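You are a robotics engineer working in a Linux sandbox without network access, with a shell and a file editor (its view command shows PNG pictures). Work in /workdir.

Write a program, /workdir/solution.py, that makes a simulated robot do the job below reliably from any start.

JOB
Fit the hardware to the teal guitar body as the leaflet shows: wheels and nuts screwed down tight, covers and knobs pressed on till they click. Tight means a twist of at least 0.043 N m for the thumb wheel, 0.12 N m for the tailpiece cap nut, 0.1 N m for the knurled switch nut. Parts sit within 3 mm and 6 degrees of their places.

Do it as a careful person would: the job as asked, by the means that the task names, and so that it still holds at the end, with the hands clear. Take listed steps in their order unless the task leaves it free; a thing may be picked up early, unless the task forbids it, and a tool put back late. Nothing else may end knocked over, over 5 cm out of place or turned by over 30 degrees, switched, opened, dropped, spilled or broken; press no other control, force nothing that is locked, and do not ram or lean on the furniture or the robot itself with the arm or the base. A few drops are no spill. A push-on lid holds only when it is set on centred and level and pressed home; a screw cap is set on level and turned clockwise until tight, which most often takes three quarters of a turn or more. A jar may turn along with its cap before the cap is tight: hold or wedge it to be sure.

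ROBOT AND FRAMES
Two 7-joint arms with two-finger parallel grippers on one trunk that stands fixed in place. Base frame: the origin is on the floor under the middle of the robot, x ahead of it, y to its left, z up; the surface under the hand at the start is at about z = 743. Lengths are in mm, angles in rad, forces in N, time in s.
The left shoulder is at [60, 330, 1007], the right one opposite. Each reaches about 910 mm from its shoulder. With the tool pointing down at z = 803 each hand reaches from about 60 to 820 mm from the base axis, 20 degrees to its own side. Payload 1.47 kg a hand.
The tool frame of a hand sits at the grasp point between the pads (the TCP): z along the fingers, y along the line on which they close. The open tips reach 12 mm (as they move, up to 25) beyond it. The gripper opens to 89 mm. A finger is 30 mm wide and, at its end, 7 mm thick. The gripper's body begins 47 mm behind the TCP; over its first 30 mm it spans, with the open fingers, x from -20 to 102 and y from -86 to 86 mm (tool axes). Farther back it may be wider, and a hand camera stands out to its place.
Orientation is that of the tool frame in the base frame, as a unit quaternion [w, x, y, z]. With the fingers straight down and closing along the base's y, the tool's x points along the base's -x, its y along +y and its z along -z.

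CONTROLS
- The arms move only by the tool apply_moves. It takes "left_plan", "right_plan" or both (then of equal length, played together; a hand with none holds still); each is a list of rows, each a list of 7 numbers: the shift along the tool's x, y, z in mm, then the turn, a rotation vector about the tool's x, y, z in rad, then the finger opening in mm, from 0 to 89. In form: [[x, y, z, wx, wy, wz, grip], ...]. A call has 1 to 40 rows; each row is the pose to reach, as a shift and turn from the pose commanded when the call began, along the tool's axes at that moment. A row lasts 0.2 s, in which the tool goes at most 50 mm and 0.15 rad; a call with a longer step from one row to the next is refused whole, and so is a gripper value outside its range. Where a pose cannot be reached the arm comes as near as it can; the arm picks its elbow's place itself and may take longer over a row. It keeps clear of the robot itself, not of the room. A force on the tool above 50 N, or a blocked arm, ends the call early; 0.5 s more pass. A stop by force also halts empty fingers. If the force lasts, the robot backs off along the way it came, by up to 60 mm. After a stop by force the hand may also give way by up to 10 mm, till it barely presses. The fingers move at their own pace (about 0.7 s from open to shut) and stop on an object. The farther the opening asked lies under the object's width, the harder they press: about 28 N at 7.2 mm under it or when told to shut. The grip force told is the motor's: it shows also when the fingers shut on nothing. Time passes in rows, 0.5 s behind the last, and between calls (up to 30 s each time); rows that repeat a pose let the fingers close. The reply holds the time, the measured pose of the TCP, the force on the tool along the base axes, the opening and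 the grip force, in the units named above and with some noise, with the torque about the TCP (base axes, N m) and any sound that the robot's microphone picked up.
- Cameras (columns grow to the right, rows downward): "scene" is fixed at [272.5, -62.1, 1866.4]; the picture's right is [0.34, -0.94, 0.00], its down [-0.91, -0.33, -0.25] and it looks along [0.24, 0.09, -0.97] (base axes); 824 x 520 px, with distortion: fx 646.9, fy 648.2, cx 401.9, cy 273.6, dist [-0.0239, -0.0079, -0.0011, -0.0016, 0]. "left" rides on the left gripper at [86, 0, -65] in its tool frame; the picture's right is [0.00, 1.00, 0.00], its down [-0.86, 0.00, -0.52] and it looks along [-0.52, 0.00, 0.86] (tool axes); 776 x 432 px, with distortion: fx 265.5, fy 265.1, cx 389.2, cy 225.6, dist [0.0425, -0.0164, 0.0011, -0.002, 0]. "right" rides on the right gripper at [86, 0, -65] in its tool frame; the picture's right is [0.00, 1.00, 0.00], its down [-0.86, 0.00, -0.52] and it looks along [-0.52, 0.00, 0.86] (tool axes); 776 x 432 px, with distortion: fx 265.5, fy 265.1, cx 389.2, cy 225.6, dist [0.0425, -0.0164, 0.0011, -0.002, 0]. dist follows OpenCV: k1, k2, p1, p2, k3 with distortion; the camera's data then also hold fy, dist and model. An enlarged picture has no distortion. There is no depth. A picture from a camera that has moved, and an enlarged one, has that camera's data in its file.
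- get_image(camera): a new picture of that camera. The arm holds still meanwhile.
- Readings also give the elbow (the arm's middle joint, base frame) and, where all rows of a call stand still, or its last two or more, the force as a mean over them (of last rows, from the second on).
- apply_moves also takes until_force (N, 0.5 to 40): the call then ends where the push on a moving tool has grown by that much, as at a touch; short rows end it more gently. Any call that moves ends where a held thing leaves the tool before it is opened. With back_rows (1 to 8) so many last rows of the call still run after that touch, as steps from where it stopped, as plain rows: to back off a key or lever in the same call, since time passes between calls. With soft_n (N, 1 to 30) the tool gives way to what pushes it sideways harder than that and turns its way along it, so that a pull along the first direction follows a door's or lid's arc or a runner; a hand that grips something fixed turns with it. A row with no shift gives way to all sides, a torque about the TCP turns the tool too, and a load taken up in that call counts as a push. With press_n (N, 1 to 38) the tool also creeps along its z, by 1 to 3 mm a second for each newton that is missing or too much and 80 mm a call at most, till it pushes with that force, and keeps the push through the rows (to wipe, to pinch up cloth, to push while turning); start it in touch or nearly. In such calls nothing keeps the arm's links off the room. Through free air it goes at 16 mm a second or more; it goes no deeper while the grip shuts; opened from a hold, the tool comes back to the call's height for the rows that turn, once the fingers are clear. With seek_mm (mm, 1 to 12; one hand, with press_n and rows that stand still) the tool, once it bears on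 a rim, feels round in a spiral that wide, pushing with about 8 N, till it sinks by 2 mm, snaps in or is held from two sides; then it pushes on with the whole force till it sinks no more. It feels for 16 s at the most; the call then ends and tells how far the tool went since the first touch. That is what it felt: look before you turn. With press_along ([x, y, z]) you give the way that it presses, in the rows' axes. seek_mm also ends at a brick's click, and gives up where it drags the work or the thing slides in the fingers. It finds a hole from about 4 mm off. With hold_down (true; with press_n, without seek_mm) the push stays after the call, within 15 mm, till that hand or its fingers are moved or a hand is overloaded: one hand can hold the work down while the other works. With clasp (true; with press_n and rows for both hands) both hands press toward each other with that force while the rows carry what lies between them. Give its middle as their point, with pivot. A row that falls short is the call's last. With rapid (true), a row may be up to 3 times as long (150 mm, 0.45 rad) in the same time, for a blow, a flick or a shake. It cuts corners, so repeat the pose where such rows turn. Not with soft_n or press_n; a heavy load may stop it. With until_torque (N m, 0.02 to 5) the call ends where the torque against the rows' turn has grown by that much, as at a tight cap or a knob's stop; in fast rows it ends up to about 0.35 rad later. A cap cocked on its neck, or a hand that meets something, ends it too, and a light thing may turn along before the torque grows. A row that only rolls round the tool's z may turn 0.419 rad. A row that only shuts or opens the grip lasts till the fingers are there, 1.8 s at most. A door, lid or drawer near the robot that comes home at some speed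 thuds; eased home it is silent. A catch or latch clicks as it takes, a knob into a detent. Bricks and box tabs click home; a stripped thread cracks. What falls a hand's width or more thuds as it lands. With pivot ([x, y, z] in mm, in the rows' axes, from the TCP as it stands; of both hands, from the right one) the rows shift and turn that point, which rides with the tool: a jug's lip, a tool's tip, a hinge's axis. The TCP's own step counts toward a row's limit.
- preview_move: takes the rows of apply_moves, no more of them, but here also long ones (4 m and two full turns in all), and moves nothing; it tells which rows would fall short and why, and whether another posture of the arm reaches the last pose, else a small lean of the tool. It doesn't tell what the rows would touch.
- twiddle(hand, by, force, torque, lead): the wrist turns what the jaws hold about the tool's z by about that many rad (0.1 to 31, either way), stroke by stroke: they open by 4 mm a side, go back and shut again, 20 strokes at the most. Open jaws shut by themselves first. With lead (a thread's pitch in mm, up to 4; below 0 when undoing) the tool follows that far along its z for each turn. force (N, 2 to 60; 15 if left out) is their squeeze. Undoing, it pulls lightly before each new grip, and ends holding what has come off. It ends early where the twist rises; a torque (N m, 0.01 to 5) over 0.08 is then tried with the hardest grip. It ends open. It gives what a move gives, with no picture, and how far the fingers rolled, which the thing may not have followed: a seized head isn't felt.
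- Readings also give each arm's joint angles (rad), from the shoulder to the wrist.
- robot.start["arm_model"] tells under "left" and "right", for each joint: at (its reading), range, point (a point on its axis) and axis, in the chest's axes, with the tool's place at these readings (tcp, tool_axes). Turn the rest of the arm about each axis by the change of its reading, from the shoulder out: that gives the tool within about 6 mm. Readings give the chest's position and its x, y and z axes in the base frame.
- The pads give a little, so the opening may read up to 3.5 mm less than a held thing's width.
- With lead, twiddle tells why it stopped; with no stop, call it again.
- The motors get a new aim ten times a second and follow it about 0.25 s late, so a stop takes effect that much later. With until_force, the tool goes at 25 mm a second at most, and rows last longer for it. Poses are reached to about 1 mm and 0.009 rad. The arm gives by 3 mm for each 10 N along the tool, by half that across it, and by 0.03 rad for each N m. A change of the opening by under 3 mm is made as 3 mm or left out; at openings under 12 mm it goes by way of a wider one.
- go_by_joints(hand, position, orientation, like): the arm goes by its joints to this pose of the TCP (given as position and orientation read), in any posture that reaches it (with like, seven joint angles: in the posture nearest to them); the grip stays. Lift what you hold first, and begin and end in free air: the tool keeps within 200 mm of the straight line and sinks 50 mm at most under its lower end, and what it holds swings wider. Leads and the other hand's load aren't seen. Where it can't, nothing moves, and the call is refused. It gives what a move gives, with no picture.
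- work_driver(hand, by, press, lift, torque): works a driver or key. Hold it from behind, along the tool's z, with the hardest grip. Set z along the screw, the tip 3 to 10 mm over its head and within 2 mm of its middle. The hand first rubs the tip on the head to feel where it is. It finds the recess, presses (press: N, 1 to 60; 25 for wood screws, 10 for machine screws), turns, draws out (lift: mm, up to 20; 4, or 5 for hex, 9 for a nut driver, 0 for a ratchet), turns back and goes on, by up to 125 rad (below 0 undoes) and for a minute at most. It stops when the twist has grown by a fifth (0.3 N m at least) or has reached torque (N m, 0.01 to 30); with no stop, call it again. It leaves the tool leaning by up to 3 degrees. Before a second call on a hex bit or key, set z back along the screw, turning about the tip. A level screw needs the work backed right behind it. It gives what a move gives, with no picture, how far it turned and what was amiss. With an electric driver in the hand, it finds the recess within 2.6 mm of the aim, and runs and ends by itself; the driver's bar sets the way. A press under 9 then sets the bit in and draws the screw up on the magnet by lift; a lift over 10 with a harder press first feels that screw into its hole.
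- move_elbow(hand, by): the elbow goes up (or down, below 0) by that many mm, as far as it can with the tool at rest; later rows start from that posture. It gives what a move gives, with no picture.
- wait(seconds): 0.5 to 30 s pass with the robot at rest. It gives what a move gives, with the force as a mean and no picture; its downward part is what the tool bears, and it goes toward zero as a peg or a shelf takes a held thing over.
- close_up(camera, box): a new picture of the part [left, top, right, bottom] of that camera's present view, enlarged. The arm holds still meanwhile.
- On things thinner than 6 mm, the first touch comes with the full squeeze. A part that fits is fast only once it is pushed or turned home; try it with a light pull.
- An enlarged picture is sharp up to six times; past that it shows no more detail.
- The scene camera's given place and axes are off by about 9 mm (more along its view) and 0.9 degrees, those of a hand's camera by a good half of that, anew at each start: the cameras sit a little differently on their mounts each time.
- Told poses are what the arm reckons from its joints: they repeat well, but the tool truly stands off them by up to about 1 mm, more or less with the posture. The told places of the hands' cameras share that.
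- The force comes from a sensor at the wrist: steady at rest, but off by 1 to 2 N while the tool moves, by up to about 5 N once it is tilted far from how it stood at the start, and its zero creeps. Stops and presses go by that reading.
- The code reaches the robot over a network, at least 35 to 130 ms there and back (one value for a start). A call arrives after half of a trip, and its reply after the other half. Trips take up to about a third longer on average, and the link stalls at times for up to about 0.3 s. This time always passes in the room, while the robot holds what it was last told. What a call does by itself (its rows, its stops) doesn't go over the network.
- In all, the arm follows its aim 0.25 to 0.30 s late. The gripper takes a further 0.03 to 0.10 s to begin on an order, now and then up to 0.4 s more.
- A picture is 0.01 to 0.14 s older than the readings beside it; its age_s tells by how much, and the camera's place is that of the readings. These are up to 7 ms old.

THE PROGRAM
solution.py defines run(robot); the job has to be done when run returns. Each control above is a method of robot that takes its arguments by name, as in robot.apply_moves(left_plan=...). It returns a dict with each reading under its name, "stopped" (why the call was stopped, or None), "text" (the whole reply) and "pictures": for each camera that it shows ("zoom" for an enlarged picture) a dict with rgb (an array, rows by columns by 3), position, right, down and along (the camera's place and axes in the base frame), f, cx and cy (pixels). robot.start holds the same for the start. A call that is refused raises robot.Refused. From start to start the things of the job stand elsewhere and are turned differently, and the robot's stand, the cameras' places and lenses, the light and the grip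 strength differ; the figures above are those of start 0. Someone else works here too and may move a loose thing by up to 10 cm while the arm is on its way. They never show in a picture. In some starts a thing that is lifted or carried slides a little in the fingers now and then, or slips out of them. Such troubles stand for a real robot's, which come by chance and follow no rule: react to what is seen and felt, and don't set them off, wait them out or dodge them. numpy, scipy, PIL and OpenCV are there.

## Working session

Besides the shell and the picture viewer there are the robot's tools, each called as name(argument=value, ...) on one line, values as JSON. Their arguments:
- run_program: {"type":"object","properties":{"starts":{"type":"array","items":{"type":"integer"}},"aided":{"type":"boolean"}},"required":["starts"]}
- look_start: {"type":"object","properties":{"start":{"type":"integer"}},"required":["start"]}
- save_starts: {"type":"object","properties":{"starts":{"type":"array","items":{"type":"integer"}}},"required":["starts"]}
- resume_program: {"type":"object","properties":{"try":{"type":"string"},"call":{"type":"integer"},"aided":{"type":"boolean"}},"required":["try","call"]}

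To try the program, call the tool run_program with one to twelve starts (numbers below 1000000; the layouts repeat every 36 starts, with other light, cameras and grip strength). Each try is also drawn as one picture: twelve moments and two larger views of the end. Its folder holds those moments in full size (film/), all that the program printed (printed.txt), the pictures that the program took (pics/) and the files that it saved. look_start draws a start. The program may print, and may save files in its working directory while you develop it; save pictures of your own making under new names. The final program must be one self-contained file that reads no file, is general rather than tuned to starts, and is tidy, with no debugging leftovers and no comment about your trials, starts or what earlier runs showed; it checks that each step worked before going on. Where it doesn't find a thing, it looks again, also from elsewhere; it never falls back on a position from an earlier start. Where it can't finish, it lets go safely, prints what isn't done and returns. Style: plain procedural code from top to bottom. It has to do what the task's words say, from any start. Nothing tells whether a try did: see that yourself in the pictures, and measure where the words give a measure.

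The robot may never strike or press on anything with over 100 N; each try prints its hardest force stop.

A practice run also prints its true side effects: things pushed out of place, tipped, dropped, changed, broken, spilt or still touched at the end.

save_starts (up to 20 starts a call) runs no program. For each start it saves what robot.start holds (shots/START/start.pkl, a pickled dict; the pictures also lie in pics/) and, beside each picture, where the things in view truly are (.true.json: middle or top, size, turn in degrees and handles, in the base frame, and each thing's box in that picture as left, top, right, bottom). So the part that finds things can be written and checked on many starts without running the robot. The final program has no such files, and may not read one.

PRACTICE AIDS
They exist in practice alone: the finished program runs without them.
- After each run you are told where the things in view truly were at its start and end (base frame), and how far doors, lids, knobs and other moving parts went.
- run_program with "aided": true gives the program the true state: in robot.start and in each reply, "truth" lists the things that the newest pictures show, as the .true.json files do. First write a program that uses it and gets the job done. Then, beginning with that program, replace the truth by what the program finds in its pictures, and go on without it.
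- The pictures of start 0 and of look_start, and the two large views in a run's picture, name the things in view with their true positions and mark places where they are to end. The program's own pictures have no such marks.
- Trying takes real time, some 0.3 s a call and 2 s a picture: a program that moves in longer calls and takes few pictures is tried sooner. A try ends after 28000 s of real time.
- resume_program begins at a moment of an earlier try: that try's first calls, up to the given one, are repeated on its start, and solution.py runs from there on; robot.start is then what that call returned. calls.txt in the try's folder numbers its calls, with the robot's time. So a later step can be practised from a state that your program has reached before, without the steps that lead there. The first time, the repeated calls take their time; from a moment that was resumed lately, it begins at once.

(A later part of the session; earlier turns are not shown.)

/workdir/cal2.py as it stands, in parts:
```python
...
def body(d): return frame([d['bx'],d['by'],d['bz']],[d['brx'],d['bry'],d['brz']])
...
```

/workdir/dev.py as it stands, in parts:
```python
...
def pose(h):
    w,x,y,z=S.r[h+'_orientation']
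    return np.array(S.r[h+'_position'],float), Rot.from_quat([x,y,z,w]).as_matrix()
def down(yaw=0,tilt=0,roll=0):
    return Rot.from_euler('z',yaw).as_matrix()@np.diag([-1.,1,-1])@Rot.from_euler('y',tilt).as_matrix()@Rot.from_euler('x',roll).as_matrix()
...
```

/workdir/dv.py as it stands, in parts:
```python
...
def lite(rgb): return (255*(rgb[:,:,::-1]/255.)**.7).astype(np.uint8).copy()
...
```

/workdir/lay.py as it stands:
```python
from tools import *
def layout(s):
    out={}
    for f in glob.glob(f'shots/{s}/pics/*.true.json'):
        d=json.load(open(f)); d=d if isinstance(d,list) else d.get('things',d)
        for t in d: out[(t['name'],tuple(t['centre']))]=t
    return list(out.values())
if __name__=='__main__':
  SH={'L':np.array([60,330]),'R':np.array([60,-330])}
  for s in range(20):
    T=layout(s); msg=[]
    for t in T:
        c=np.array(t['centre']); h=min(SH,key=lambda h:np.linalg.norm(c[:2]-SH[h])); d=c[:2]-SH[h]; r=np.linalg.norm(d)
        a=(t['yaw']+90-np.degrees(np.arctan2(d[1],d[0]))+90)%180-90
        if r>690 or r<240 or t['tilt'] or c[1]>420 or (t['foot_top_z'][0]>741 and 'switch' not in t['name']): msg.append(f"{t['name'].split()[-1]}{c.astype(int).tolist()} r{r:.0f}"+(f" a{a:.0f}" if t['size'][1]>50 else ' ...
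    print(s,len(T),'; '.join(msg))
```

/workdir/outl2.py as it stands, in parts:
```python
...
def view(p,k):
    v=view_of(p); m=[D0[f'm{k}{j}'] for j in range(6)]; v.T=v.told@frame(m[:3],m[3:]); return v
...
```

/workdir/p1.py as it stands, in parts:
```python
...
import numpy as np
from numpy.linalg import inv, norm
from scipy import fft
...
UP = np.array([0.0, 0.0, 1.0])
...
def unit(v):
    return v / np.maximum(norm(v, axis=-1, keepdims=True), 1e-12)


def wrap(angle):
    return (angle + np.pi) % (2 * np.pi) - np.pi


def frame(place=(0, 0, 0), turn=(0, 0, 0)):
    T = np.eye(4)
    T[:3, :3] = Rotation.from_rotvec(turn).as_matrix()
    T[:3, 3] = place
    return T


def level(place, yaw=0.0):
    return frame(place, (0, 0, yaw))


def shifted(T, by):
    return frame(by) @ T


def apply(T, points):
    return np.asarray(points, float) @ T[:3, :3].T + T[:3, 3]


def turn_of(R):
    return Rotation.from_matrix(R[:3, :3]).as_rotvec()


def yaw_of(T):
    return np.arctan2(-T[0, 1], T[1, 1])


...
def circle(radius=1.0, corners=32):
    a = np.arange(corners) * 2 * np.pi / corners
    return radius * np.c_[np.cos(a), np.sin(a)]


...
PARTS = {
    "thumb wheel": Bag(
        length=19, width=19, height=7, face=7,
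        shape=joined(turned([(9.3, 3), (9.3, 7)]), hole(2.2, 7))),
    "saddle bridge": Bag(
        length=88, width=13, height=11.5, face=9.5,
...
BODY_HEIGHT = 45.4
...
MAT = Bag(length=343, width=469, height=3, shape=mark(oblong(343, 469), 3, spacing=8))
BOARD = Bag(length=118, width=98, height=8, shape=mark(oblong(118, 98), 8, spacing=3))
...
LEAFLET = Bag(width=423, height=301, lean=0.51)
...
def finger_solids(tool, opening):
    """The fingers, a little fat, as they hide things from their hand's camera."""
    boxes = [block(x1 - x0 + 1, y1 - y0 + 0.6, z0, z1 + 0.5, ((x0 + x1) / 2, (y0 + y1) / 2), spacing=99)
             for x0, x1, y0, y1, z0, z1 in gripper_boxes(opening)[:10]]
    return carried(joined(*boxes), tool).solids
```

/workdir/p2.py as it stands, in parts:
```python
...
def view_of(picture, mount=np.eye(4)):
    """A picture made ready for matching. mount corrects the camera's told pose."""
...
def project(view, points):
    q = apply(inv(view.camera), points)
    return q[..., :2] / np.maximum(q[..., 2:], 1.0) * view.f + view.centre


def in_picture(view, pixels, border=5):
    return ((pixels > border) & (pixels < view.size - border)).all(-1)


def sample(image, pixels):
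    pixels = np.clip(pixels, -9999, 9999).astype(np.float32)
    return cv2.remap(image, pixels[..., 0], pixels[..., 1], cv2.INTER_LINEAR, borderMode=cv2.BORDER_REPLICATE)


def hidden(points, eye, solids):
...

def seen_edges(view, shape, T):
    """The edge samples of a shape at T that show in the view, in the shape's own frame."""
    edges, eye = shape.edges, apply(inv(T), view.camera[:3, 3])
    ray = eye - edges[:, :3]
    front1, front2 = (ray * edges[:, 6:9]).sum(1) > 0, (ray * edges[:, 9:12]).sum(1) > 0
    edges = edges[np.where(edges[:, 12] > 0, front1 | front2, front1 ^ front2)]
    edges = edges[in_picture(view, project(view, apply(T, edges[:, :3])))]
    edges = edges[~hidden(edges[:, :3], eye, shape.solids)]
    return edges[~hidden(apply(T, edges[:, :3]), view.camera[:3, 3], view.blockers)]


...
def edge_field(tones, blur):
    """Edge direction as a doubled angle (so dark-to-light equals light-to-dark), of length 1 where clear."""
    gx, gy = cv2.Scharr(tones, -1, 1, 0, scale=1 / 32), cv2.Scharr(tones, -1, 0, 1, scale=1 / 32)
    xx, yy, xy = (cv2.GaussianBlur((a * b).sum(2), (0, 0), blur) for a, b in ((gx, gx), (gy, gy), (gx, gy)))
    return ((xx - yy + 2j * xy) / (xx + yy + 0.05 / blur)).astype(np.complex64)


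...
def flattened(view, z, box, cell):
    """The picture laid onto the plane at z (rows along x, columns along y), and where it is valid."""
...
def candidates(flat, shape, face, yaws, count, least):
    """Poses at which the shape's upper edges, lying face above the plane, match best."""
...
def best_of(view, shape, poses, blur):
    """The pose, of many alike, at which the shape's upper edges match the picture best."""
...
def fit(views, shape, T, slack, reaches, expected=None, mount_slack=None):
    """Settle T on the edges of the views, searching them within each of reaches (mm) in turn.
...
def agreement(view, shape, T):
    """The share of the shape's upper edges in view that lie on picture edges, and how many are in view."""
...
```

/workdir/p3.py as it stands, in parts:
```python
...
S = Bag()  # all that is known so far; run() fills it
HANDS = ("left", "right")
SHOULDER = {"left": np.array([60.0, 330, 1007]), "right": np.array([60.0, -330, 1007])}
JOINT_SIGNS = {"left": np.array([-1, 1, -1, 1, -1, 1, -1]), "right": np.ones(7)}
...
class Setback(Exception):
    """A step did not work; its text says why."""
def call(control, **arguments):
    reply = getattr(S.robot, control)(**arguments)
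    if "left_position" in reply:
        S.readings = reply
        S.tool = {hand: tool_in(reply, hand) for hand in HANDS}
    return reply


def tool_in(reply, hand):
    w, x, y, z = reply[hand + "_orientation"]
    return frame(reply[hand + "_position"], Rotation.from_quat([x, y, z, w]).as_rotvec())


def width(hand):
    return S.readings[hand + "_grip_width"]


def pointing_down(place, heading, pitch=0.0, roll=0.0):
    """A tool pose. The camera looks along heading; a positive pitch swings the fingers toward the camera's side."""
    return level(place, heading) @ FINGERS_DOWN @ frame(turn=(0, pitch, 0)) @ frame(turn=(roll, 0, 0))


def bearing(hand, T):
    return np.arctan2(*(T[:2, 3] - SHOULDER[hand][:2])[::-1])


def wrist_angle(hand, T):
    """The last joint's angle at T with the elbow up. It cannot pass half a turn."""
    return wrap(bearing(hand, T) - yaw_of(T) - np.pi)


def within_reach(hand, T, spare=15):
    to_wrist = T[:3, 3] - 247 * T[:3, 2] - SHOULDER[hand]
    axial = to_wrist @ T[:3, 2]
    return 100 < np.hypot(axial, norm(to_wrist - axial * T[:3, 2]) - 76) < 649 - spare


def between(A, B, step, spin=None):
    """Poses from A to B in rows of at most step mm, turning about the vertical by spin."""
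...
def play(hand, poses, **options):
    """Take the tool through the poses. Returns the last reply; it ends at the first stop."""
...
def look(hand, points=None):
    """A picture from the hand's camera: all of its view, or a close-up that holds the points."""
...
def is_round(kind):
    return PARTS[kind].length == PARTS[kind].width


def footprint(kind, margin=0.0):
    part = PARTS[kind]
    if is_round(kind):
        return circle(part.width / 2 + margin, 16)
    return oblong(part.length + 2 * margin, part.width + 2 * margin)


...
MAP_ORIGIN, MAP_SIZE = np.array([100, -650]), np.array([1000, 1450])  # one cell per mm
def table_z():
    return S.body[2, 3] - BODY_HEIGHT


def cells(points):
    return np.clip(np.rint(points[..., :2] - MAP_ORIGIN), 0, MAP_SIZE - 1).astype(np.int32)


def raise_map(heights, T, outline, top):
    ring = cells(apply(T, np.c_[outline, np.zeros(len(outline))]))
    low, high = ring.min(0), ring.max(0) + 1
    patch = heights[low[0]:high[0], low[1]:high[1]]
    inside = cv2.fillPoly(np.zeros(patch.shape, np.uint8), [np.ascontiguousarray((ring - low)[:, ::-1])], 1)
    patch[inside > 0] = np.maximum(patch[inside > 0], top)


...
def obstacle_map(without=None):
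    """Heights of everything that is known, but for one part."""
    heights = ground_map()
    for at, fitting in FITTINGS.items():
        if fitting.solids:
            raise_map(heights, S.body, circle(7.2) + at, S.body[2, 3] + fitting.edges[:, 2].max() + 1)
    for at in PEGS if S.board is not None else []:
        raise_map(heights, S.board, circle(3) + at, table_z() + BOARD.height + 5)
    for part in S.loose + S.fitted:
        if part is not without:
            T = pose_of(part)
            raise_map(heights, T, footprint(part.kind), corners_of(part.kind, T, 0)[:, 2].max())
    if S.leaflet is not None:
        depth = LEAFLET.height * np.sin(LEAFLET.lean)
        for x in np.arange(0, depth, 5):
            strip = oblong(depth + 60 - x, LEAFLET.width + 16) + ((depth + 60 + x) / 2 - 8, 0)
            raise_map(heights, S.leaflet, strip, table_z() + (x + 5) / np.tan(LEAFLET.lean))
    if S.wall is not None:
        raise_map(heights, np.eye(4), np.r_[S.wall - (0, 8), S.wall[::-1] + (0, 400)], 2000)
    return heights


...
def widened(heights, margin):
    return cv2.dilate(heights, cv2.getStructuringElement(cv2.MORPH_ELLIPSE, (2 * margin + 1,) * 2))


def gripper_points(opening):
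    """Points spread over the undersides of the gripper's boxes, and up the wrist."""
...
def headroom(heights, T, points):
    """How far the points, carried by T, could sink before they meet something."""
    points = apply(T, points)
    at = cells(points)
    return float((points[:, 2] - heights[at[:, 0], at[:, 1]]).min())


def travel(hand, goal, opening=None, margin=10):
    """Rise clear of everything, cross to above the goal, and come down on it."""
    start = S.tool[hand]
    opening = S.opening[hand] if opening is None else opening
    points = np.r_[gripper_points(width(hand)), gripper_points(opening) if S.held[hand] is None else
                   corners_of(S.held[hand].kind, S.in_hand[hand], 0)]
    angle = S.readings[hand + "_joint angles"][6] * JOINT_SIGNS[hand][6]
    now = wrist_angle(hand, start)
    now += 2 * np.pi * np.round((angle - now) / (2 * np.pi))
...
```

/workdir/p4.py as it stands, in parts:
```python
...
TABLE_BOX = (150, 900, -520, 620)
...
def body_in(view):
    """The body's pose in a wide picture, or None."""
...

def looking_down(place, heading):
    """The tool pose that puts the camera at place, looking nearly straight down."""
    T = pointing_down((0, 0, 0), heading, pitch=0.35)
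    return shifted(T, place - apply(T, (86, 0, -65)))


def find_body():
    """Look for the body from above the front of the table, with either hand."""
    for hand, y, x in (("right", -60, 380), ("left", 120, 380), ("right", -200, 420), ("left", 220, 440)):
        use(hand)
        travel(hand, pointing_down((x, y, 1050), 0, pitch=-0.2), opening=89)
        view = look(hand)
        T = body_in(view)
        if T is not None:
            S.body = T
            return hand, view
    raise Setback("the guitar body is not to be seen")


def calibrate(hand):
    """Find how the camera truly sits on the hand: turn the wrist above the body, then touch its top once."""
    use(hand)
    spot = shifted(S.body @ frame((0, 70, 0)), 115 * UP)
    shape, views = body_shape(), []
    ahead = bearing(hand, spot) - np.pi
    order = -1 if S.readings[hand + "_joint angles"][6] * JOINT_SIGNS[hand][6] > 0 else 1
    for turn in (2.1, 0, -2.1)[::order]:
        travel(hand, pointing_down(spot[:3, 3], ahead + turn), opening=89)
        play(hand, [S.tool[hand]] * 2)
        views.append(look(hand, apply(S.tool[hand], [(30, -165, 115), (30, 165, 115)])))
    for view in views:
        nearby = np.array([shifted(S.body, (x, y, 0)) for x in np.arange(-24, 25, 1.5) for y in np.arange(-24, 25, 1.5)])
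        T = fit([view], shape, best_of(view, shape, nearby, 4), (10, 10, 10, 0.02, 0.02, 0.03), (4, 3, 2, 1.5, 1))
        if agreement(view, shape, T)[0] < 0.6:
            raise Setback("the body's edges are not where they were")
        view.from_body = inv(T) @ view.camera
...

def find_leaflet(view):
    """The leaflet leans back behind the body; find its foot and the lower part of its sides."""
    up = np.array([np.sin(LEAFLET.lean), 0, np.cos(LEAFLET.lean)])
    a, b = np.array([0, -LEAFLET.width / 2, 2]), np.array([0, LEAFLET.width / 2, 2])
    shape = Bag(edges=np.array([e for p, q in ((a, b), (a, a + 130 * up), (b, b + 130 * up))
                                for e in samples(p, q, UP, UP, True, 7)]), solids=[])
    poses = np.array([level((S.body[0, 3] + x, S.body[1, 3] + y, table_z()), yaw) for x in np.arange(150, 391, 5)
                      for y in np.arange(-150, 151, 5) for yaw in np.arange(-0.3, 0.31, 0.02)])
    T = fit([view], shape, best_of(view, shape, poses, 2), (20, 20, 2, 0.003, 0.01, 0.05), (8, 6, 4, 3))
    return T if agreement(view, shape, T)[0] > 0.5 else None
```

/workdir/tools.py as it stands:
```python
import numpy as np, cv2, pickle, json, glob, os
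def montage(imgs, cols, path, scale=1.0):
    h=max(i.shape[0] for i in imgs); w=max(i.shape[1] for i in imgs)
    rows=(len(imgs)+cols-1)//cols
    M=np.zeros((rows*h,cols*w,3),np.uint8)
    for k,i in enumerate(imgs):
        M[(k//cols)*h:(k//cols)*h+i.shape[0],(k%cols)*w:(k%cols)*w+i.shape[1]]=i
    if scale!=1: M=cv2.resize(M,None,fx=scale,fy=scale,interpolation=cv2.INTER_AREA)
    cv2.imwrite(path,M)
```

```bash
cd /workdir && python3 - <<'E'
import re
s=open('p1.py').read()
s=s.replace("T[:3, :3] = Rotation.from_rotvec(turn).as_matrix()","T[:3, :3] = cv2.Rodrigues(np.array(turn, float))[0]")
s=s.replace("from numpy.linalg import inv, norm","from numpy.linalg import inv, norm, pinv")
open('p1.py','w').write(s)
s=open('p3.py').read()
s=s[:s.index('def travel(')]
s=s.replace('''    if S.wall is not None:
        raise_map(heights, np.eye(4), np.r_[S.wall - (0, 8), S.wall[::-1] + (0, 400)], 2000)
''','''    heights[:, cells(np.array([0, S.wall - 8]))[1]:] = 2000
''')
s=s.replace('''    """Heights of everything that is known, but for one part."""
''','''    """Heights of everything that is known, but for one part."""
    if S.body is None:
        return np.full(MAP_SIZE, 850, np.float32)
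''')
s=s.replace('''def pointing_down(''','''def joint_angles(hand):
    return np.array(S.readings[hand + "_joint angles"])


def pointing_down(''')
s+='''def carried_points(hand, opening):
    """Points over the gripper and what it holds."""
    points = [gripper_points(width(hand))]
    if S.held[hand] is None:
        return np.concatenate(points + [gripper_points(opening)])
    outline = footprint(S.held[hand].kind)
    rim = [a + (b - a) * share for a, b in zip(outline, np.roll(outline, 1, 0)) for share in np.arange(8) / 8]
    return np.concatenate(points + [apply(S.in_hand[hand], np.c_[rim, np.zeros(len(rim))])])


# ---------------------------------------------------------------- ways for the arm

def arm_at(hand, angles):
    """The joints' places and axes, and the tool's pose, at these joint angles."""
    model, T = S.arm_model[hand], S.chest
    places, axes = [], []
    for point, axis, angle in zip(np.array(model["point"]), np.array(model["axis"]), angles - model["at"]):
        places.append(apply(T, point))
        axes.append(T[:3, :3] @ axis)
        T = T @ frame(point, axis * angle) @ frame(-point)
    return np.array(places), np.array(axes), T @ frame(model["tcp"], turn_of(np.transpose(model["tool_axes"])))


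def wall_gap(places, axes):
    """How far the housings of elbow and wrist stand off the wall."""
    return S.wall - max(places[3, 1] + 75 * abs(axes[3, 1]) + 55, places[5, 1] + 60 * abs(axes[5, 1]) + 45)


def rehearse(hand, poses):
    """The least gap to the wall as the arm follows the poses, and its last joint angles; None if it cannot."""
    angles = joint_angles(hand)
    low, high = np.transpose(S.arm_model[hand]["range"])
    low, high = np.minimum(low + 0.15, angles - 0.03), np.maximum(high - 0.15, angles + 0.03)
    gaps = []
    for goal in poses:
        if not within_reach(hand, goal, spare=4):
            return None
        for _ in range(2):
            places, axes, T = arm_at(hand, angles)
            miss = np.r_[goal[:3, 3] - T[:3, 3], turn_of(goal @ inv(T))]
            angles = angles + pinv(np.c_[np.cross(axes, T[:3, 3] - places), axes].T) @ miss
        if (angles < low).any() or (angles > high).any():
            return None
        gaps.append(wall_gap(places, axes))
    return min(gaps), angles


# Each schedule lists stops: the place (start, halfway, goal) and the share of the hand's turn made by then.
SCHEDULES = ([(1, 0.5)], [(0, 1), (1, 1)], [(1, 0), (1, 1)], [(1, 0), (2, 0)])


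def way_to(hand, goal, heights, points):
    """Poses that rise clear of everything, cross to above the goal and come down on it; or None."""
    start = S.tool[hand]
    wrist = joint_angles(hand)[6] * JOINT_SIGNS[hand][6]
    spin = wrist + wrap(wrist_angle(hand, start) - wrist) - wrist_angle(hand, goal)
    spin += wrap(bearing(hand, goal) - bearing(hand, start))
    rest = turn_of(inv(start) @ frame(turn=-spin * UP) @ goal)
    middle = (start[:3, 3] + goal[:3, 3]) / 2
    least_gap = min(15, wall_gap(*arm_at(hand, joint_angles(hand))[:2]) - 3)
    ways = []
    for detour in (0, 70, 140):
        places = [start[:3, 3], middle + detour * unit(np.r_[500, SHOULDER[hand][1] / 2, middle[2]] - middle), goal[:3, 3]]
        for schedule in SCHEDULES:
            stops = [(0, 0), *schedule, (2, 1)]
            poses = [frame(turn=share * spin * UP) @ start @ frame(turn=share * rest) for _, share in stops]
            poses = [shifted(T, places[k] - T[:3, 3]) for T, (k, _) in zip(poses, stops)]
            legs = list(zip(poses, poses[1:], np.diff([share for _, share in stops]) * spin))
            z = max(T[2, 3] + 10 - headroom(heights, T, points) for A, B, turn in legs for T in [A] + between(A, B, 12, turn))
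            path = [start] + [T for A, B, turn in legs for T in between(A, B, 45, turn)]
            path = [shifted(T, max(0, z - T[2, 3]) * UP) for T in path]
            rise = between(start, path[0], 25) if z > start[2, 3] + 1 else []
            descent = between(path[-1], goal, 20) if z > goal[2, 3] + 1 else []
            outcome = rehearse(hand, rise + path[1:] + descent) if z < 1300 else None
            if outcome is not None and outcome[0] > least_gap:
                cost = max(z, min(start[2, 3], goal[2, 3]) + 40) + 2 * len(path) + 3 * max(0, 35 - outcome[0])
                ways.append((cost + 60 * abs(outcome[1][2]), rise, path[1:] + descent))
        if ways and min(len(rise) for _, rise, _ in ways) < 6:
            break
    return min(ways, key=lambda way: way[0])[1:] if ways else None


def travel(hand, goals, opening=None):
    """Go to the first of the goals to which there is a way, and tell which that is."""
    opening = S.opening[hand] if opening is None else opening
    heights, points = widened(obstacle_map(), 10), carried_points(hand, opening)
    for k, goal in enumerate(goals):
        way = way_to(hand, goal, heights, points)
        if way is not None:
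            break
    else:
        raise Setback(f"the {hand} hand has no free way")
    rise, onward = way
    if opening != S.opening[hand] and rise:
        play(hand, rise)
        rise = []
    S.opening[hand] = opening
    reply = play(hand, rise + onward + [goal])
    if reply["stopped"]:
        raise Setback(f"the {hand} hand was stopped on its way: {reply['stopped']}")
    if norm(S.tool[hand][:3, 3] - goal[:3, 3]) > 6 or norm(turn_of(inv(goal) @ S.tool[hand])) > 0.06:
        raise Setback(f"the {hand} hand does not get where it should")
    return k


def any_heading(hand, place, pitch=0.0):
    """Tool poses at a place, the one with the wrist in the middle of its range first."""
    ahead = bearing(hand, frame(place)) + np.pi
    return [pointing_down(place, ahead + turn, pitch) for turn in (0, 0.8, 1.6, -0.8)]


def square_elbow(hand):
    """The elbow drifts round as the hand turns here and there. Bring it back over the shoulder."""
    travel(hand, any_heading(hand, (490, SHOULDER[hand][1] / 2, 1020)))
    T, like = S.tool[hand], joint_angles(hand)
    like[[0, 2, 4]] = like[0] + like[2], 0, 0
    x, y, z, w = Rotation.from_matrix(T[:3, :3]).as_quat()
    call("go_by_joints", hand=hand, position=T[:3, 3].tolist(), orientation=[w, x, y, z], like=like.tolist())


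def park(hand):
    """Put the hand out of the other's way, high above its own side of the table."""
    place = np.array([430, SHOULDER[hand][1], 1270])
    if norm(S.tool[hand][:3, 3] - place) > 20:
        travel(hand, any_heading(hand, place))


def use(hand):
    park("left" if hand == "right" else "right")
    if abs(joint_angles(hand)[2]) > 0.45 and S.tool[hand][2, 3] > 1200:
        square_elbow(hand)
'''
open('p3.py','w').write(s)
s=open('p4.py').read()
s=s.replace('''def looking_down(place, heading):
    """The tool pose that puts the camera at place, looking nearly straight down."""
    T = pointing_down((0, 0, 0), heading, pitch=0.35)
    return shifted(T, place - apply(T, (86, 0, -65)))


''','')
s=s[:s.index('def find_body')]+'''def find_body(hand):
    """Look for the body from above the table, from one place after another."""
    for x, y in ((560, -60), (520, 120), (560, -220), (650, 0), (430, 0)):
        travel(hand, any_heading(hand, (x, y, 1030)), opening=89)
        T = body_in(look(hand))
        if T is not None:
            return T
    raise Setback("the guitar body is not to be seen")


'''+s[s.index('def calibrate'):]
s=s.replace("travel(hand, pointing_down(spot[:3, 3], ahead + turn), opening=89)","travel(hand, [pointing_down(spot[:3, 3], ahead + turn * share) for share in (1, 0.8, 0.6)], opening=89)")
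s=s.replace('''S.readings[hand + "_joint angles"][6] * JOINT_SIGNS''','''joint_angles(hand)[6] * JOINT_SIGNS''')
s+='''

def find_wall(view):
    """The wall stands along the table's left edge. Tells its y, or None."""
    x, y = S.body[:2, 3]
    flat = flattened(view, table_z(), (x, x + 350, y + 400, y + 850), 3)
    rgb = sample(view.rgb, flat.pixels) + 10.0
    blueness = np.ma.median(np.ma.array(np.log(rgb[..., 2] / rgb[..., 0]), mask=~flat.valid), axis=0)
    drop = (blueness[:-6] - blueness[6:]).filled(0)
    if drop.max() < 0.15:
        return None
    return flat.origin[1] + flat.cell * (np.median(np.flatnonzero(drop > 0.6 * drop.max())) + 3)


def find_mat(view):
    T = level(apply(S.body, (0, 20, -BODY_HEIGHT)), yaw_of(S.body))
    nearby = np.array([shifted(T, (x, y, 0)) for x in np.arange(-110, 111, 4) for y in np.arange(-110, 111, 4)])
    T = fit([view], MAT.shape, best_of(view, MAT.shape, nearby, 2), (10, 10, 0.3, 0.001, 0.001, 0.1), (6, 4, 3, 2))
    return T if agreement(view, MAT.shape, T)[0] > 0.45 else None


def find_board(view):
    flat = flattened(view, table_z(), TABLE_BOX, 2)
    for _, T in candidates(flat, BOARD.shape, BOARD.height, np.arange(0, np.pi, 0.04), 1, 0.55):
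        return fit([view], BOARD.shape, T, (5, 5, 0.3, 0.001, 0.001, 0.05), (3, 2, 1.5))
    return None
'''
open('p4.py','w').write(s)
E
cat > p9.py <<'E'


def begin(robot):
    start = robot.start
    S.robot, S.readings, S.arm_model = robot, start, start["arm_model"]
    S.chest = frame(start["chest position"], turn_of(np.transpose(start["chest axes"])))
    S.tool = {hand: tool_in(start, hand) for hand in HANDS}
    S.opening = {hand: 89 for hand in HANDS}
    S.held = {hand: None for hand in HANDS}
    S.in_hand = {}
    S.lens = {hand: view_of(start["pictures"][hand]) for hand in HANDS}
    S.told_mount = {hand: inv(S.tool[hand]) @ S.lens[hand].told for hand in HANDS}
    S.mount = {hand: np.eye(4) for hand in HANDS}
    S.body = S.mat = S.board = S.leaflet = None
    S.wall = SHOULDER["left"][1] + 150
    S.loose, S.fitted = [], []
E
cat > t4.py <<'E'
for f in ('p1','p2','p3','p4','p9','dv'): exec(open(f+'.py').read())
out=[]
for s in range(20):
    r=pickle.load(open(f'shots/{s}/start.pkl','rb')); begin(Bag(start=r)); t=time.time()
    V={h:view_of(r['pictures'][h]) for h in HANDS}
    for h in HANDS: V[h].blockers=finger_solids(S.tool[h],width(h))
    S.body=body_in(V['right']); w=find_wall(V['left']); m=find_mat(V['right']); b=find_board(V['left']); l=find_leaflet(V['right'])
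    rel=lambda T: None if T is None else ((T[:2,3]-S.body[:2,3]).round().tolist(),round(yaw_of(T),2))
    print(s,S.body[:3,3].round(),'wall',w and round(w-S.body[1,3]),'mat',rel(m),'board',rel(b),'leaf',rel(l),round(time.time()-t,1),S.tool['right'][:3,3],S.tool['left'][:3,3])
    im=lite(V['right'].rgb)
    if l is not None:
        for u in project(V['right'],apply(l,[(0,y,0) for y in np.linspace(-211,211,20)])): cv2.circle(im,tuple(u.astype(int)),2,(0,0,255),-1)
    out.append(im)
montage(out,4,'tmp/a.png',.55)
E
python3 t4.py
```

```text
0 [500. -65. 788.] wall 609 mat ([0.0, 20.0], np.float64(0.01)) board ([3.0, 326.0], np.float64(3.04)) leaf ([273.0, -21.0], np.float64(0.11)) 2.4 [ 381.8  -88.5 1079.4] [ 419.8  329.9 1031.1]
1 [ 489. -122.  773.] wall 616 mat ([-1.0, 19.0], np.float64(0.01)) board ([-9.0, 345.0], np.float64(0.14)) leaf ([172.0, -33.0], np.float64(0.01)) 2.1 [ 442.9 -136.6 1034.5] [ 403.2  227.4 1035.4]
2 [ 437. -123.  778.] wall 616 mat ([1.0, 19.0], np.float64(0.01)) board ([-14.0, 351.0], np.float64(3.13)) leaf ([275.0, -9.0], np.float64(-0.04)) 2.2 [ 410.3 -213.7 1038.8] [ 427.5  176.7 1060.7]
3 [ 541. -117.  784.] wall 612 mat ([-1.0, 20.0], np.float64(0.01)) board ([6.0, 328.0], np.float64(0.08)) leaf None 2.1 [ 430.8 -169.4 1046.5] [ 477.8  264.5 1000.2]
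4 [ 535. -113.  793.] wall 596 mat ([-0.0, 22.0], np.float64(-0.0)) board ([-8.0, 323.0], np.float64(0.0)) leaf ([266.0, 14.0], np.float64(-0.1)) 2.0 [ 447.  -121.5 1039.9] [ 392.9  245.3 1068.8]
5 [546. -65. 777.] wall 610 mat ([-1.0, 21.0], np.float64(0.01)) board ([-23.0, 322.0], np.float64(0.02)) leaf ([249.0, -20.0], np.float64(-0.05)) 2.1 [ 439.6 -144.4 1050.3] [ 474.   341.4 1000.9]
6 [ 441. -123.  784.] wall 616 mat ([-0.0, 20.0], np.float64(-0.0)) board ([-15.0, 329.0], np.float64(3.08)) leaf ([198.0, -41.0], np.float64(-0.04)) 2.3 [ 406.1 -220.5 1056. ] [ 369.   131.2 1087.8]
7 [486. -70. 786.] wall 620 mat ([-1.0, 20.0], np.float64(0.0)) board ([-14.0, 334.0], np.float64(0.08)) leaf ([260.0, -7.0], np.float64(0.14)) 2.4 [ 384.9  -72.8 1085. ] [ 441.7  300.7 1052.1]
8 [ 494. -126.  786.] wall 622 mat ([-0.0, 18.0], np.float64(0.0)) board ([-13.0, 328.0], np.float64(3.12)) leaf ([278.0, -43.0], np.float64(0.08)) 2.2 [ 430.3 -169.8 1050.4] [483.9 226.9 994.9]
9 [497. -26. 780.] wall 614 mat ([0.0, 20.0], np.float64(0.0)) board ([-24.0, 336.0], np.float64(0.0)) leaf ([284.0, 38.0], np.float64(-0.03)) 2.3 [ 387.8  -56.  1100.9] [ 377.   268.1 1102.8]
10 [499. -71. 779.] wall 631 mat ([0.0, 19.0], np.float64(-0.0)) board ([-12.0, 342.0], np.float64(0.0)) leaf ([266.0, -5.0], np.float64(-0.15)) 2.2 [ 447.8 -118.  1041. ] [ 448.   316.7 1042.3]
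11 [ 440. -124.  787.] wall 612 mat ([-1.0, 20.0], np.float64(-0.01)) board ([-17.0, 348.0], np.float64(2.93)) leaf ([254.0, 52.0], np.float64(-0.03)) 2.1 [ 443.6 -132.4 1042.6] [ 431.5  167.3 1072.6]
12 [ 435. -121.  788.] wall 613 mat ([-1.0, 20.0], np.float64(-0.0)) board ([21.0, 347.0], np.float64(0.03)) leaf None 2.1 [ 439.7 -143.4 1010.3] [ 416.5  202.2 1063.3]
13 [543. -25. 788.] wall 614 mat ([0.0, 20.0], np.float64(0.0)) board ([-6.0, 337.0], np.float64(0.02)) leaf ([218.0, 46.0], np.float64(-0.07)) 2.3 [ 495.4  -81.6 1087. ] [ 384.8  256.4 1086.1]
14 [488. -67. 778.] wall 604 mat ([-1.0, 21.0], np.float64(0.01)) board ([-22.0, 339.0], np.float64(3.09)) leaf None 2.3 [ 378.5  -99.5 1099.8] [ 406.5  221.5 1043.4]
15 [489. -26. 790.] wall 606 mat ([-0.0, 19.0], np.float64(-0.01)) board ([0.0, 331.0], np.float64(0.1)) leaf ([265.0, -68.0], np.float64(-0.02)) 2.2 [ 385.4  -69.8 1093.1] [ 411.2  212.8 1026.6]
16 [444. -72. 788.] wall 612 mat ([-0.0, 19.0], np.float64(-0.0)) board ([-20.0, 331.0], np.float64(-0.0)) leaf ([267.0, 56.0], np.float64(-0.04)) 2.0 [ 487.1  -84.9 1034.8] [ 345.1  185.4 1103.9]
17 [495. -75. 778.] wall 643 mat ([0.0, 19.0], np.float64(-0.01)) board ([14.0, 352.0], np.float64(2.94)) leaf ([268.0, -4.0], np.float64(0.11)) 2.1 [ 451.8 -100.3 1026.8] [ 413.7  207.5 1039.2]
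18 [488. -68. 794.] wall 604 mat ([0.0, 21.0], np.float64(-0.0)) board ([-53.0, 328.0], np.float64(0.1)) leaf ([257.0, -21.0], np.float64(0.01)) 2.0 [ 432.9 -164.5 1072.8] [ 355.   165.9 1090.9]
19 [ 548. -116.  776.] wall 606 mat ([-0.0, 20.0], np.float64(0.01)) board ([-8.0, 323.0], np.float64(-0.0)) leaf None 2.1 [ 444.1 -130.5 1052.9] [433.9 160.9 999.3]
```

View /workdir/tmp/a.png

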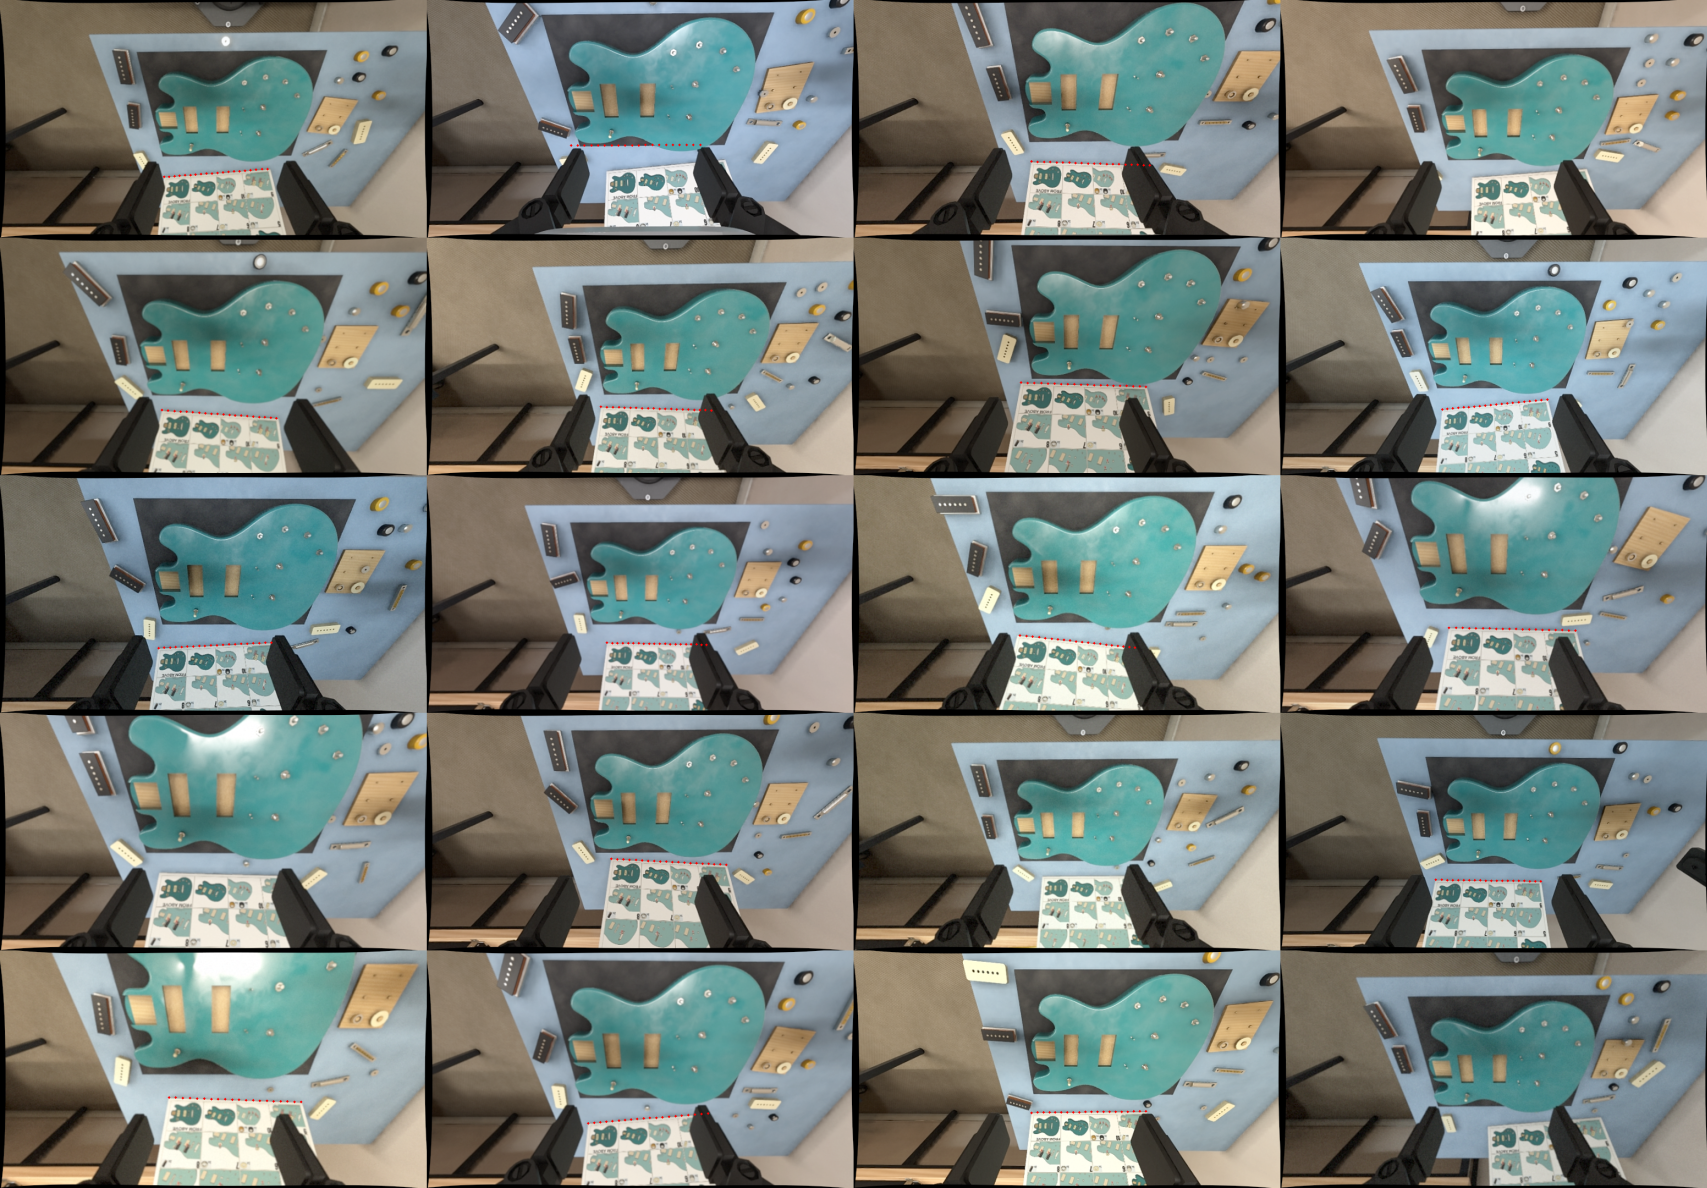

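```bash
cd /workdir && python3 - <<'E'
s=open('p4.py').read()
a=s.index('def find_leaflet'); b=s.index('def find_wall')
s=s[:a]+'''def find_leaflet(view):
    """The white leaflet leans back behind the body. Tells how clearly its foot and sides show, and its pose."""
    up, half = np.array([np.sin(LEAFLET.lean), 0, np.cos(LEAFLET.lean)]), LEAFLET.width / 2
    foot = [((0, y, 0) + 4 * up, (-7, y, 0)) for y in np.linspace(8 - half, half - 8, 24)]
    sides = [((0, side * (half - 5), 0) + h * up, (0, side * (half + 5), 0) + h * up)
             for side in (-1, 1) for h in np.linspace(8, 200, 12)]
    pairs = np.array(foot + sides)
    red = np.where(unblocked(view), np.log(cv2.blur(view.rgb[..., 0], (2, 2)) + np.float32(30)), np.nan)
    places = np.array([(S.body[0, 3] + x, S.body[1, 3] + y, table_z())
                       for x in np.arange(150, 391, 4) for y in np.arange(-150, 151, 5)])
    found = []
    for yaw in np.arange(-0.3, 0.31, 0.02):
        pixels = project(view, places[:, None, None] + apply(level((0, 0, 0), yaw), pairs))
        inside, outside = (np.where(in_picture(view, pixels[:, :, k]), sample(red, pixels[:, :, k]), np.nan) for k in (0, 1))
        paper = inside > np.nanpercentile(red, 85)
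        score = np.nansum(np.where(paper, np.minimum(inside - outside, 0.3), 0 * inside - 0.15), axis=1) / 0.3 / len(pairs)
        found.append((score.max(), level(places[score.argmax()], yaw)))
    return max(found, key=lambda one: one[0])


'''+s[b:]
open('p4.py','w').write(s)
s=open('p2.py').read()
s=s.replace('''def seen_edges(''','''def unblocked(view):
    """Which pixels the fingers leave free."""
    u, v = np.meshgrid(*(np.arange(2, n, 4) for n in view.size))
    rays = np.stack([u - view.centre[0], v - view.centre[1], np.full(u.shape, view.f)], -1) * 200 / view.f
    blocked = hidden(apply(view.camera, rays.reshape(-1, 3)), view.camera[:3, 3], view.blockers).reshape(u.shape)
    return cv2.resize(cv2.dilate(blocked.astype(np.uint8), np.ones((5, 5))), tuple(view.size)) == 0


def seen_edges(''')
open('p2.py','w').write(s)
s=open('t4.py').read()
s=s.replace("l=find_leaflet(V['right'])","q,l=find_leaflet(V['right']); q2,l2=find_leaflet(V['left'])").replace("'mat',rel(m),'board',rel(b),","").replace("rel(l),","round(q,2),rel(l),round(q2,2),rel(l2),").replace(",S.tool['right'][:3,3],S.tool['left'][:3,3]","").replace("round(yaw_of(T),2)","round(float(yaw_of(T)),2)")
open('t4.py','w').write(s)
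E
python3 t4.py
cat > t5.py <<'E'
for f in ('p1','p2','p3','p4','p9','dv'): exec(open(f+'.py').read())
from lay import layout
NAMES={'tailpiece cap nut':'cap nut','knurled switch nut':'switch nut','soapbar pickup':'pickup','soapbar cover':'cover'}
res={k:[] for k in PARTS}; fal={k:[] for k in PARTS}
for s in range(0,20,2):
  r=pickle.load(open(f'shots/{s}/start.pkl','rb')); begin(Bag(start=r)); L=layout(s)
  for h in HANDS:
    v=view_of(r['pictures'][h]); v.blockers=finger_solids(S.tool[h],width(h)); t=time.time()
    c=S.tool[h][:2,3]; fl=flattened(v,740,(230,c[0]+230,max(c[1]-330,-430),min(c[1]+330,480)),1.0)
    for k,p in PARTS.items():
        if k=='black knob': continue
        C=candidates(fl,p.shape,p.face,[0] if is_round(k) else np.arange(0,np.pi,.07),12,.2)
        mine=[t for t in L if NAMES.get(t['name'],t['name'])==k or (k=='gold knob' and 'knob' in t['name'])]
        for t in mine:
            ij=np.rint((np.array(t['centre'][:2])-fl.origin)).astype(int)
            if (ij<20).any() or (ij>np.array(fl.valid.shape)-20).any() or not fl.valid[ij[0]-15:ij[0]+15,ij[1]-15:ij[1]+15].all(): continue
            m=[sc for sc,T in C if norm(T[:2,3]-t['centre'][:2])<22]; res[k].append(round(max(m,default=0),2))
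        fal[k].append(round(max([sc for sc,T in C if min(norm(T[:2,3]-t['centre'][:2])-t['size'][1]/2 for t in L)>15],default=0),2))
for k in res: print(k,sorted(res[k]),'FALSE',sorted(fal[k])[-8:])
E
time python3 t5.py
```

```text
0 [500. -65. 788.] wall 609 leaf 0.62 ([274.0, -15.0], 0.1) 0.56 ([262.0, -40.0], 0.14) 3.2
1 [ 489. -122.  773.] wall 616 leaf 0.57 ([266.0, 70.0], 0.12) 0.46 ([286.0, 60.0], 0.14) 3.0
2 [ 437. -123.  778.] wall 616 leaf 0.62 ([278.0, -5.0], -0.06) 0.84 ([278.0, -10.0], -0.06) 3.0
3 [ 541. -117.  784.] wall 612 leaf 0.54 ([246.0, 70.0], 0.12) 0.6 ([250.0, 65.0], 0.1) 2.9
4 [ 535. -113.  793.] wall 596 leaf 0.46 ([266.0, -40.0], -0.1) 0.64 ([266.0, 10.0], -0.08) 3.1
5 [546. -65. 777.] wall 610 leaf 0.64 ([250.0, -20.0], -0.04) 0.46 ([250.0, -45.0], -0.08) 3.2
6 [ 441. -123.  784.] wall 616 leaf 0.6 ([198.0, -40.0], -0.04) 0.84 ([198.0, -45.0], -0.04) 3.1
7 [486. -70. 786.] wall 620 leaf 0.6 ([262.0, 0.0], 0.12) 0.76 ([266.0, -5.0], 0.12) 3.2
8 [ 494. -126.  786.] wall 622 leaf 0.52 ([270.0, 65.0], 0.1) 0.5 ([282.0, -65.0], 0.06) 3.1
9 [497. -26. 780.] wall 614 leaf 0.66 ([290.0, 40.0], -0.06) 0.7 ([262.0, 45.0], -0.04) 3.0
10 [499. -71. 779.] wall 631 leaf 0.49 ([286.0, 95.0], -0.18) 0.52 ([266.0, -15.0], -0.16) 3.0
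11 [ 440. -124.  787.] wall 612 leaf 0.56 ([258.0, 50.0], -0.02) 0.9 ([258.0, 55.0], -0.02) 3.0
12 [ 435. -121.  788.] wall 613 leaf 0.42 ([258.0, -5.0], -0.04) 0.89 ([258.0, 20.0], -0.02) 3.1
13 [543. -25. 788.] wall 614 leaf 0.66 ([222.0, 50.0], -0.08) 0.77 ([210.0, 50.0], -0.08) 3.0
14 [488. -67. 778.] wall 604 leaf 0.62 ([258.0, 75.0], 0.0) 0.68 ([254.0, 65.0], 0.02) 3.0
15 [489. -26. 790.] wall 606 leaf 0.73 ([270.0, -65.0], -0.02) 0.63 ([266.0, -70.0], -0.02) 3.0
16 [444. -72. 788.] wall 612 leaf 0.58 ([270.0, 60.0], -0.06) 0.73 ([266.0, 60.0], -0.04) 3.0
17 [495. -75. 778.] wall 643 leaf 0.52 ([270.0, 0.0], 0.1) 0.51 ([270.0, 5.0], 0.1) 3.1
18 [488. -68. 794.] wall 604 leaf 0.62 ([262.0, -25.0], 0.04) 0.71 ([254.0, -30.0], 0.02) 3.0
19 [ 548. -116.  776.] wall 606 leaf 0.22 ([274.0, 5.0], 0.06) 0.28 ([270.0, 140.0], 0.16) 3.0
thumb wheel [0, 0.51, 0.53, 0.54, 0.54, 0.56, 0.58, 0.63, 0.81, 0.84, 0.84, 0.85, 0.85] FALSE [0.62, 0.63, 0.63, 0.64, 0.65, 0.72, 0.73, 0.74]
saddle bridge [0.37, 0.47, 0.48, 0.66] FALSE [0.46, 0.46, 0.46, 0.49, 0.5, 0.5, 0.51, 0.51]
tailpiece [0, 0.52, 0.68, 0.72, 0.81] FALSE [0.58, 0.58, 0.59, 0.59, 0.59, 0.6, 0.6, 0.65]
cap nut [0, 0, 0.59, 0.6, 0.61, 0.65, 0.66, 0.66, 0.66, 0.67, 0.68, 0.68, 0.7, 0.71, 0.71, 0.71, 0.71, 0.72, 0.73, 0.74, 0.75, 0.88] FALSE [0.82, 0.83, 0.86, 0.86, 0.87, 0.87, 0.87, 0.89]
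switch ring [0.85, 0.88, 0.88, 0.88, 0.89, 0.9, 0.9, 0.9, 0.9, 0.92] FALSE [0.36, 0.36, 0.37, 0.37, 0.37, 0.39, 0.4, 0.41]
switch nut [0, 0, 0, 0.57, 0.63, 0.64, 0.68, 0.69, 0.71, 0.72, 0.76] FALSE [0.75, 0.78, 0.79, 0.8, 0.82, 0.83, 0.83, 0.84]
pickup [0.48, 0.56, 0.61, 0.66, 0.67, 0.69, 0.69, 0.69, 0.7, 0.71, 0.71, 0.71, 0.72, 0.73, 0.74, 0.75] FALSE [0.31, 0.32, 0.33, 0.33, 0.36, 0.4, 0.43, 0.46]
cover [0.6, 0.74, 0.75, 0.76, 0.8, 0.8, 0.8, 0.87] FALSE [0.47, 0.48, 0.48, 0.49, 0.49, 0.49, 0.49, 0.5]
gold knob [0.32, 0.33, 0.35, 0.37, 0.38, 0.38, 0.39, 0.39, 0.4, 0.4, 0.4, 0.4, 0.4, 0.4, 0.4, 0.4, 0.41, 0.41, 0.41, 0.41, 0.42, 0.42, 0.42, 0.42, 0.42, 0.42, 0.42, 0.43, 0.43, 0.44, 0.44, 0.44, 0.44, 0.45] FALSE [0.29, 0.29, 0.29, 0.29, 0.29, 0.29, 0.3, 0.3]
black knob [] FALSE []
real	0m13.686s
user	0m13.833s
sys	0m0.120s
```

```bash
cd /workdir && cat > t6.py <<'E'
for f in ('p1','p2','p3','p4','p9','dv'): exec(open(f+'.py').read())
from lay import layout
out=[]
for s in (0,2,4,6,7,12):
  r=pickle.load(open(f'shots/{s}/start.pkl','rb')); begin(Bag(start=r)); L=layout(s); h='left'
  v=view_of(r['pictures'][h]); v.blockers=finger_solids(S.tool[h],width(h))
  fl=flattened(v,740,(230,730,120,480),1.0); im=lite(sample(v.rgb,fl.pixels))
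  F=edge_field(sample(v.tones,fl.pixels),.8)
  out+=[im,cv2.cvtColor((abs(F)*255).astype(np.uint8),cv2.COLOR_GRAY2BGR)]
montage(out,4,'tmp/a.png',1.0)
E
python3 t6.py
```

```text
(no output)
```

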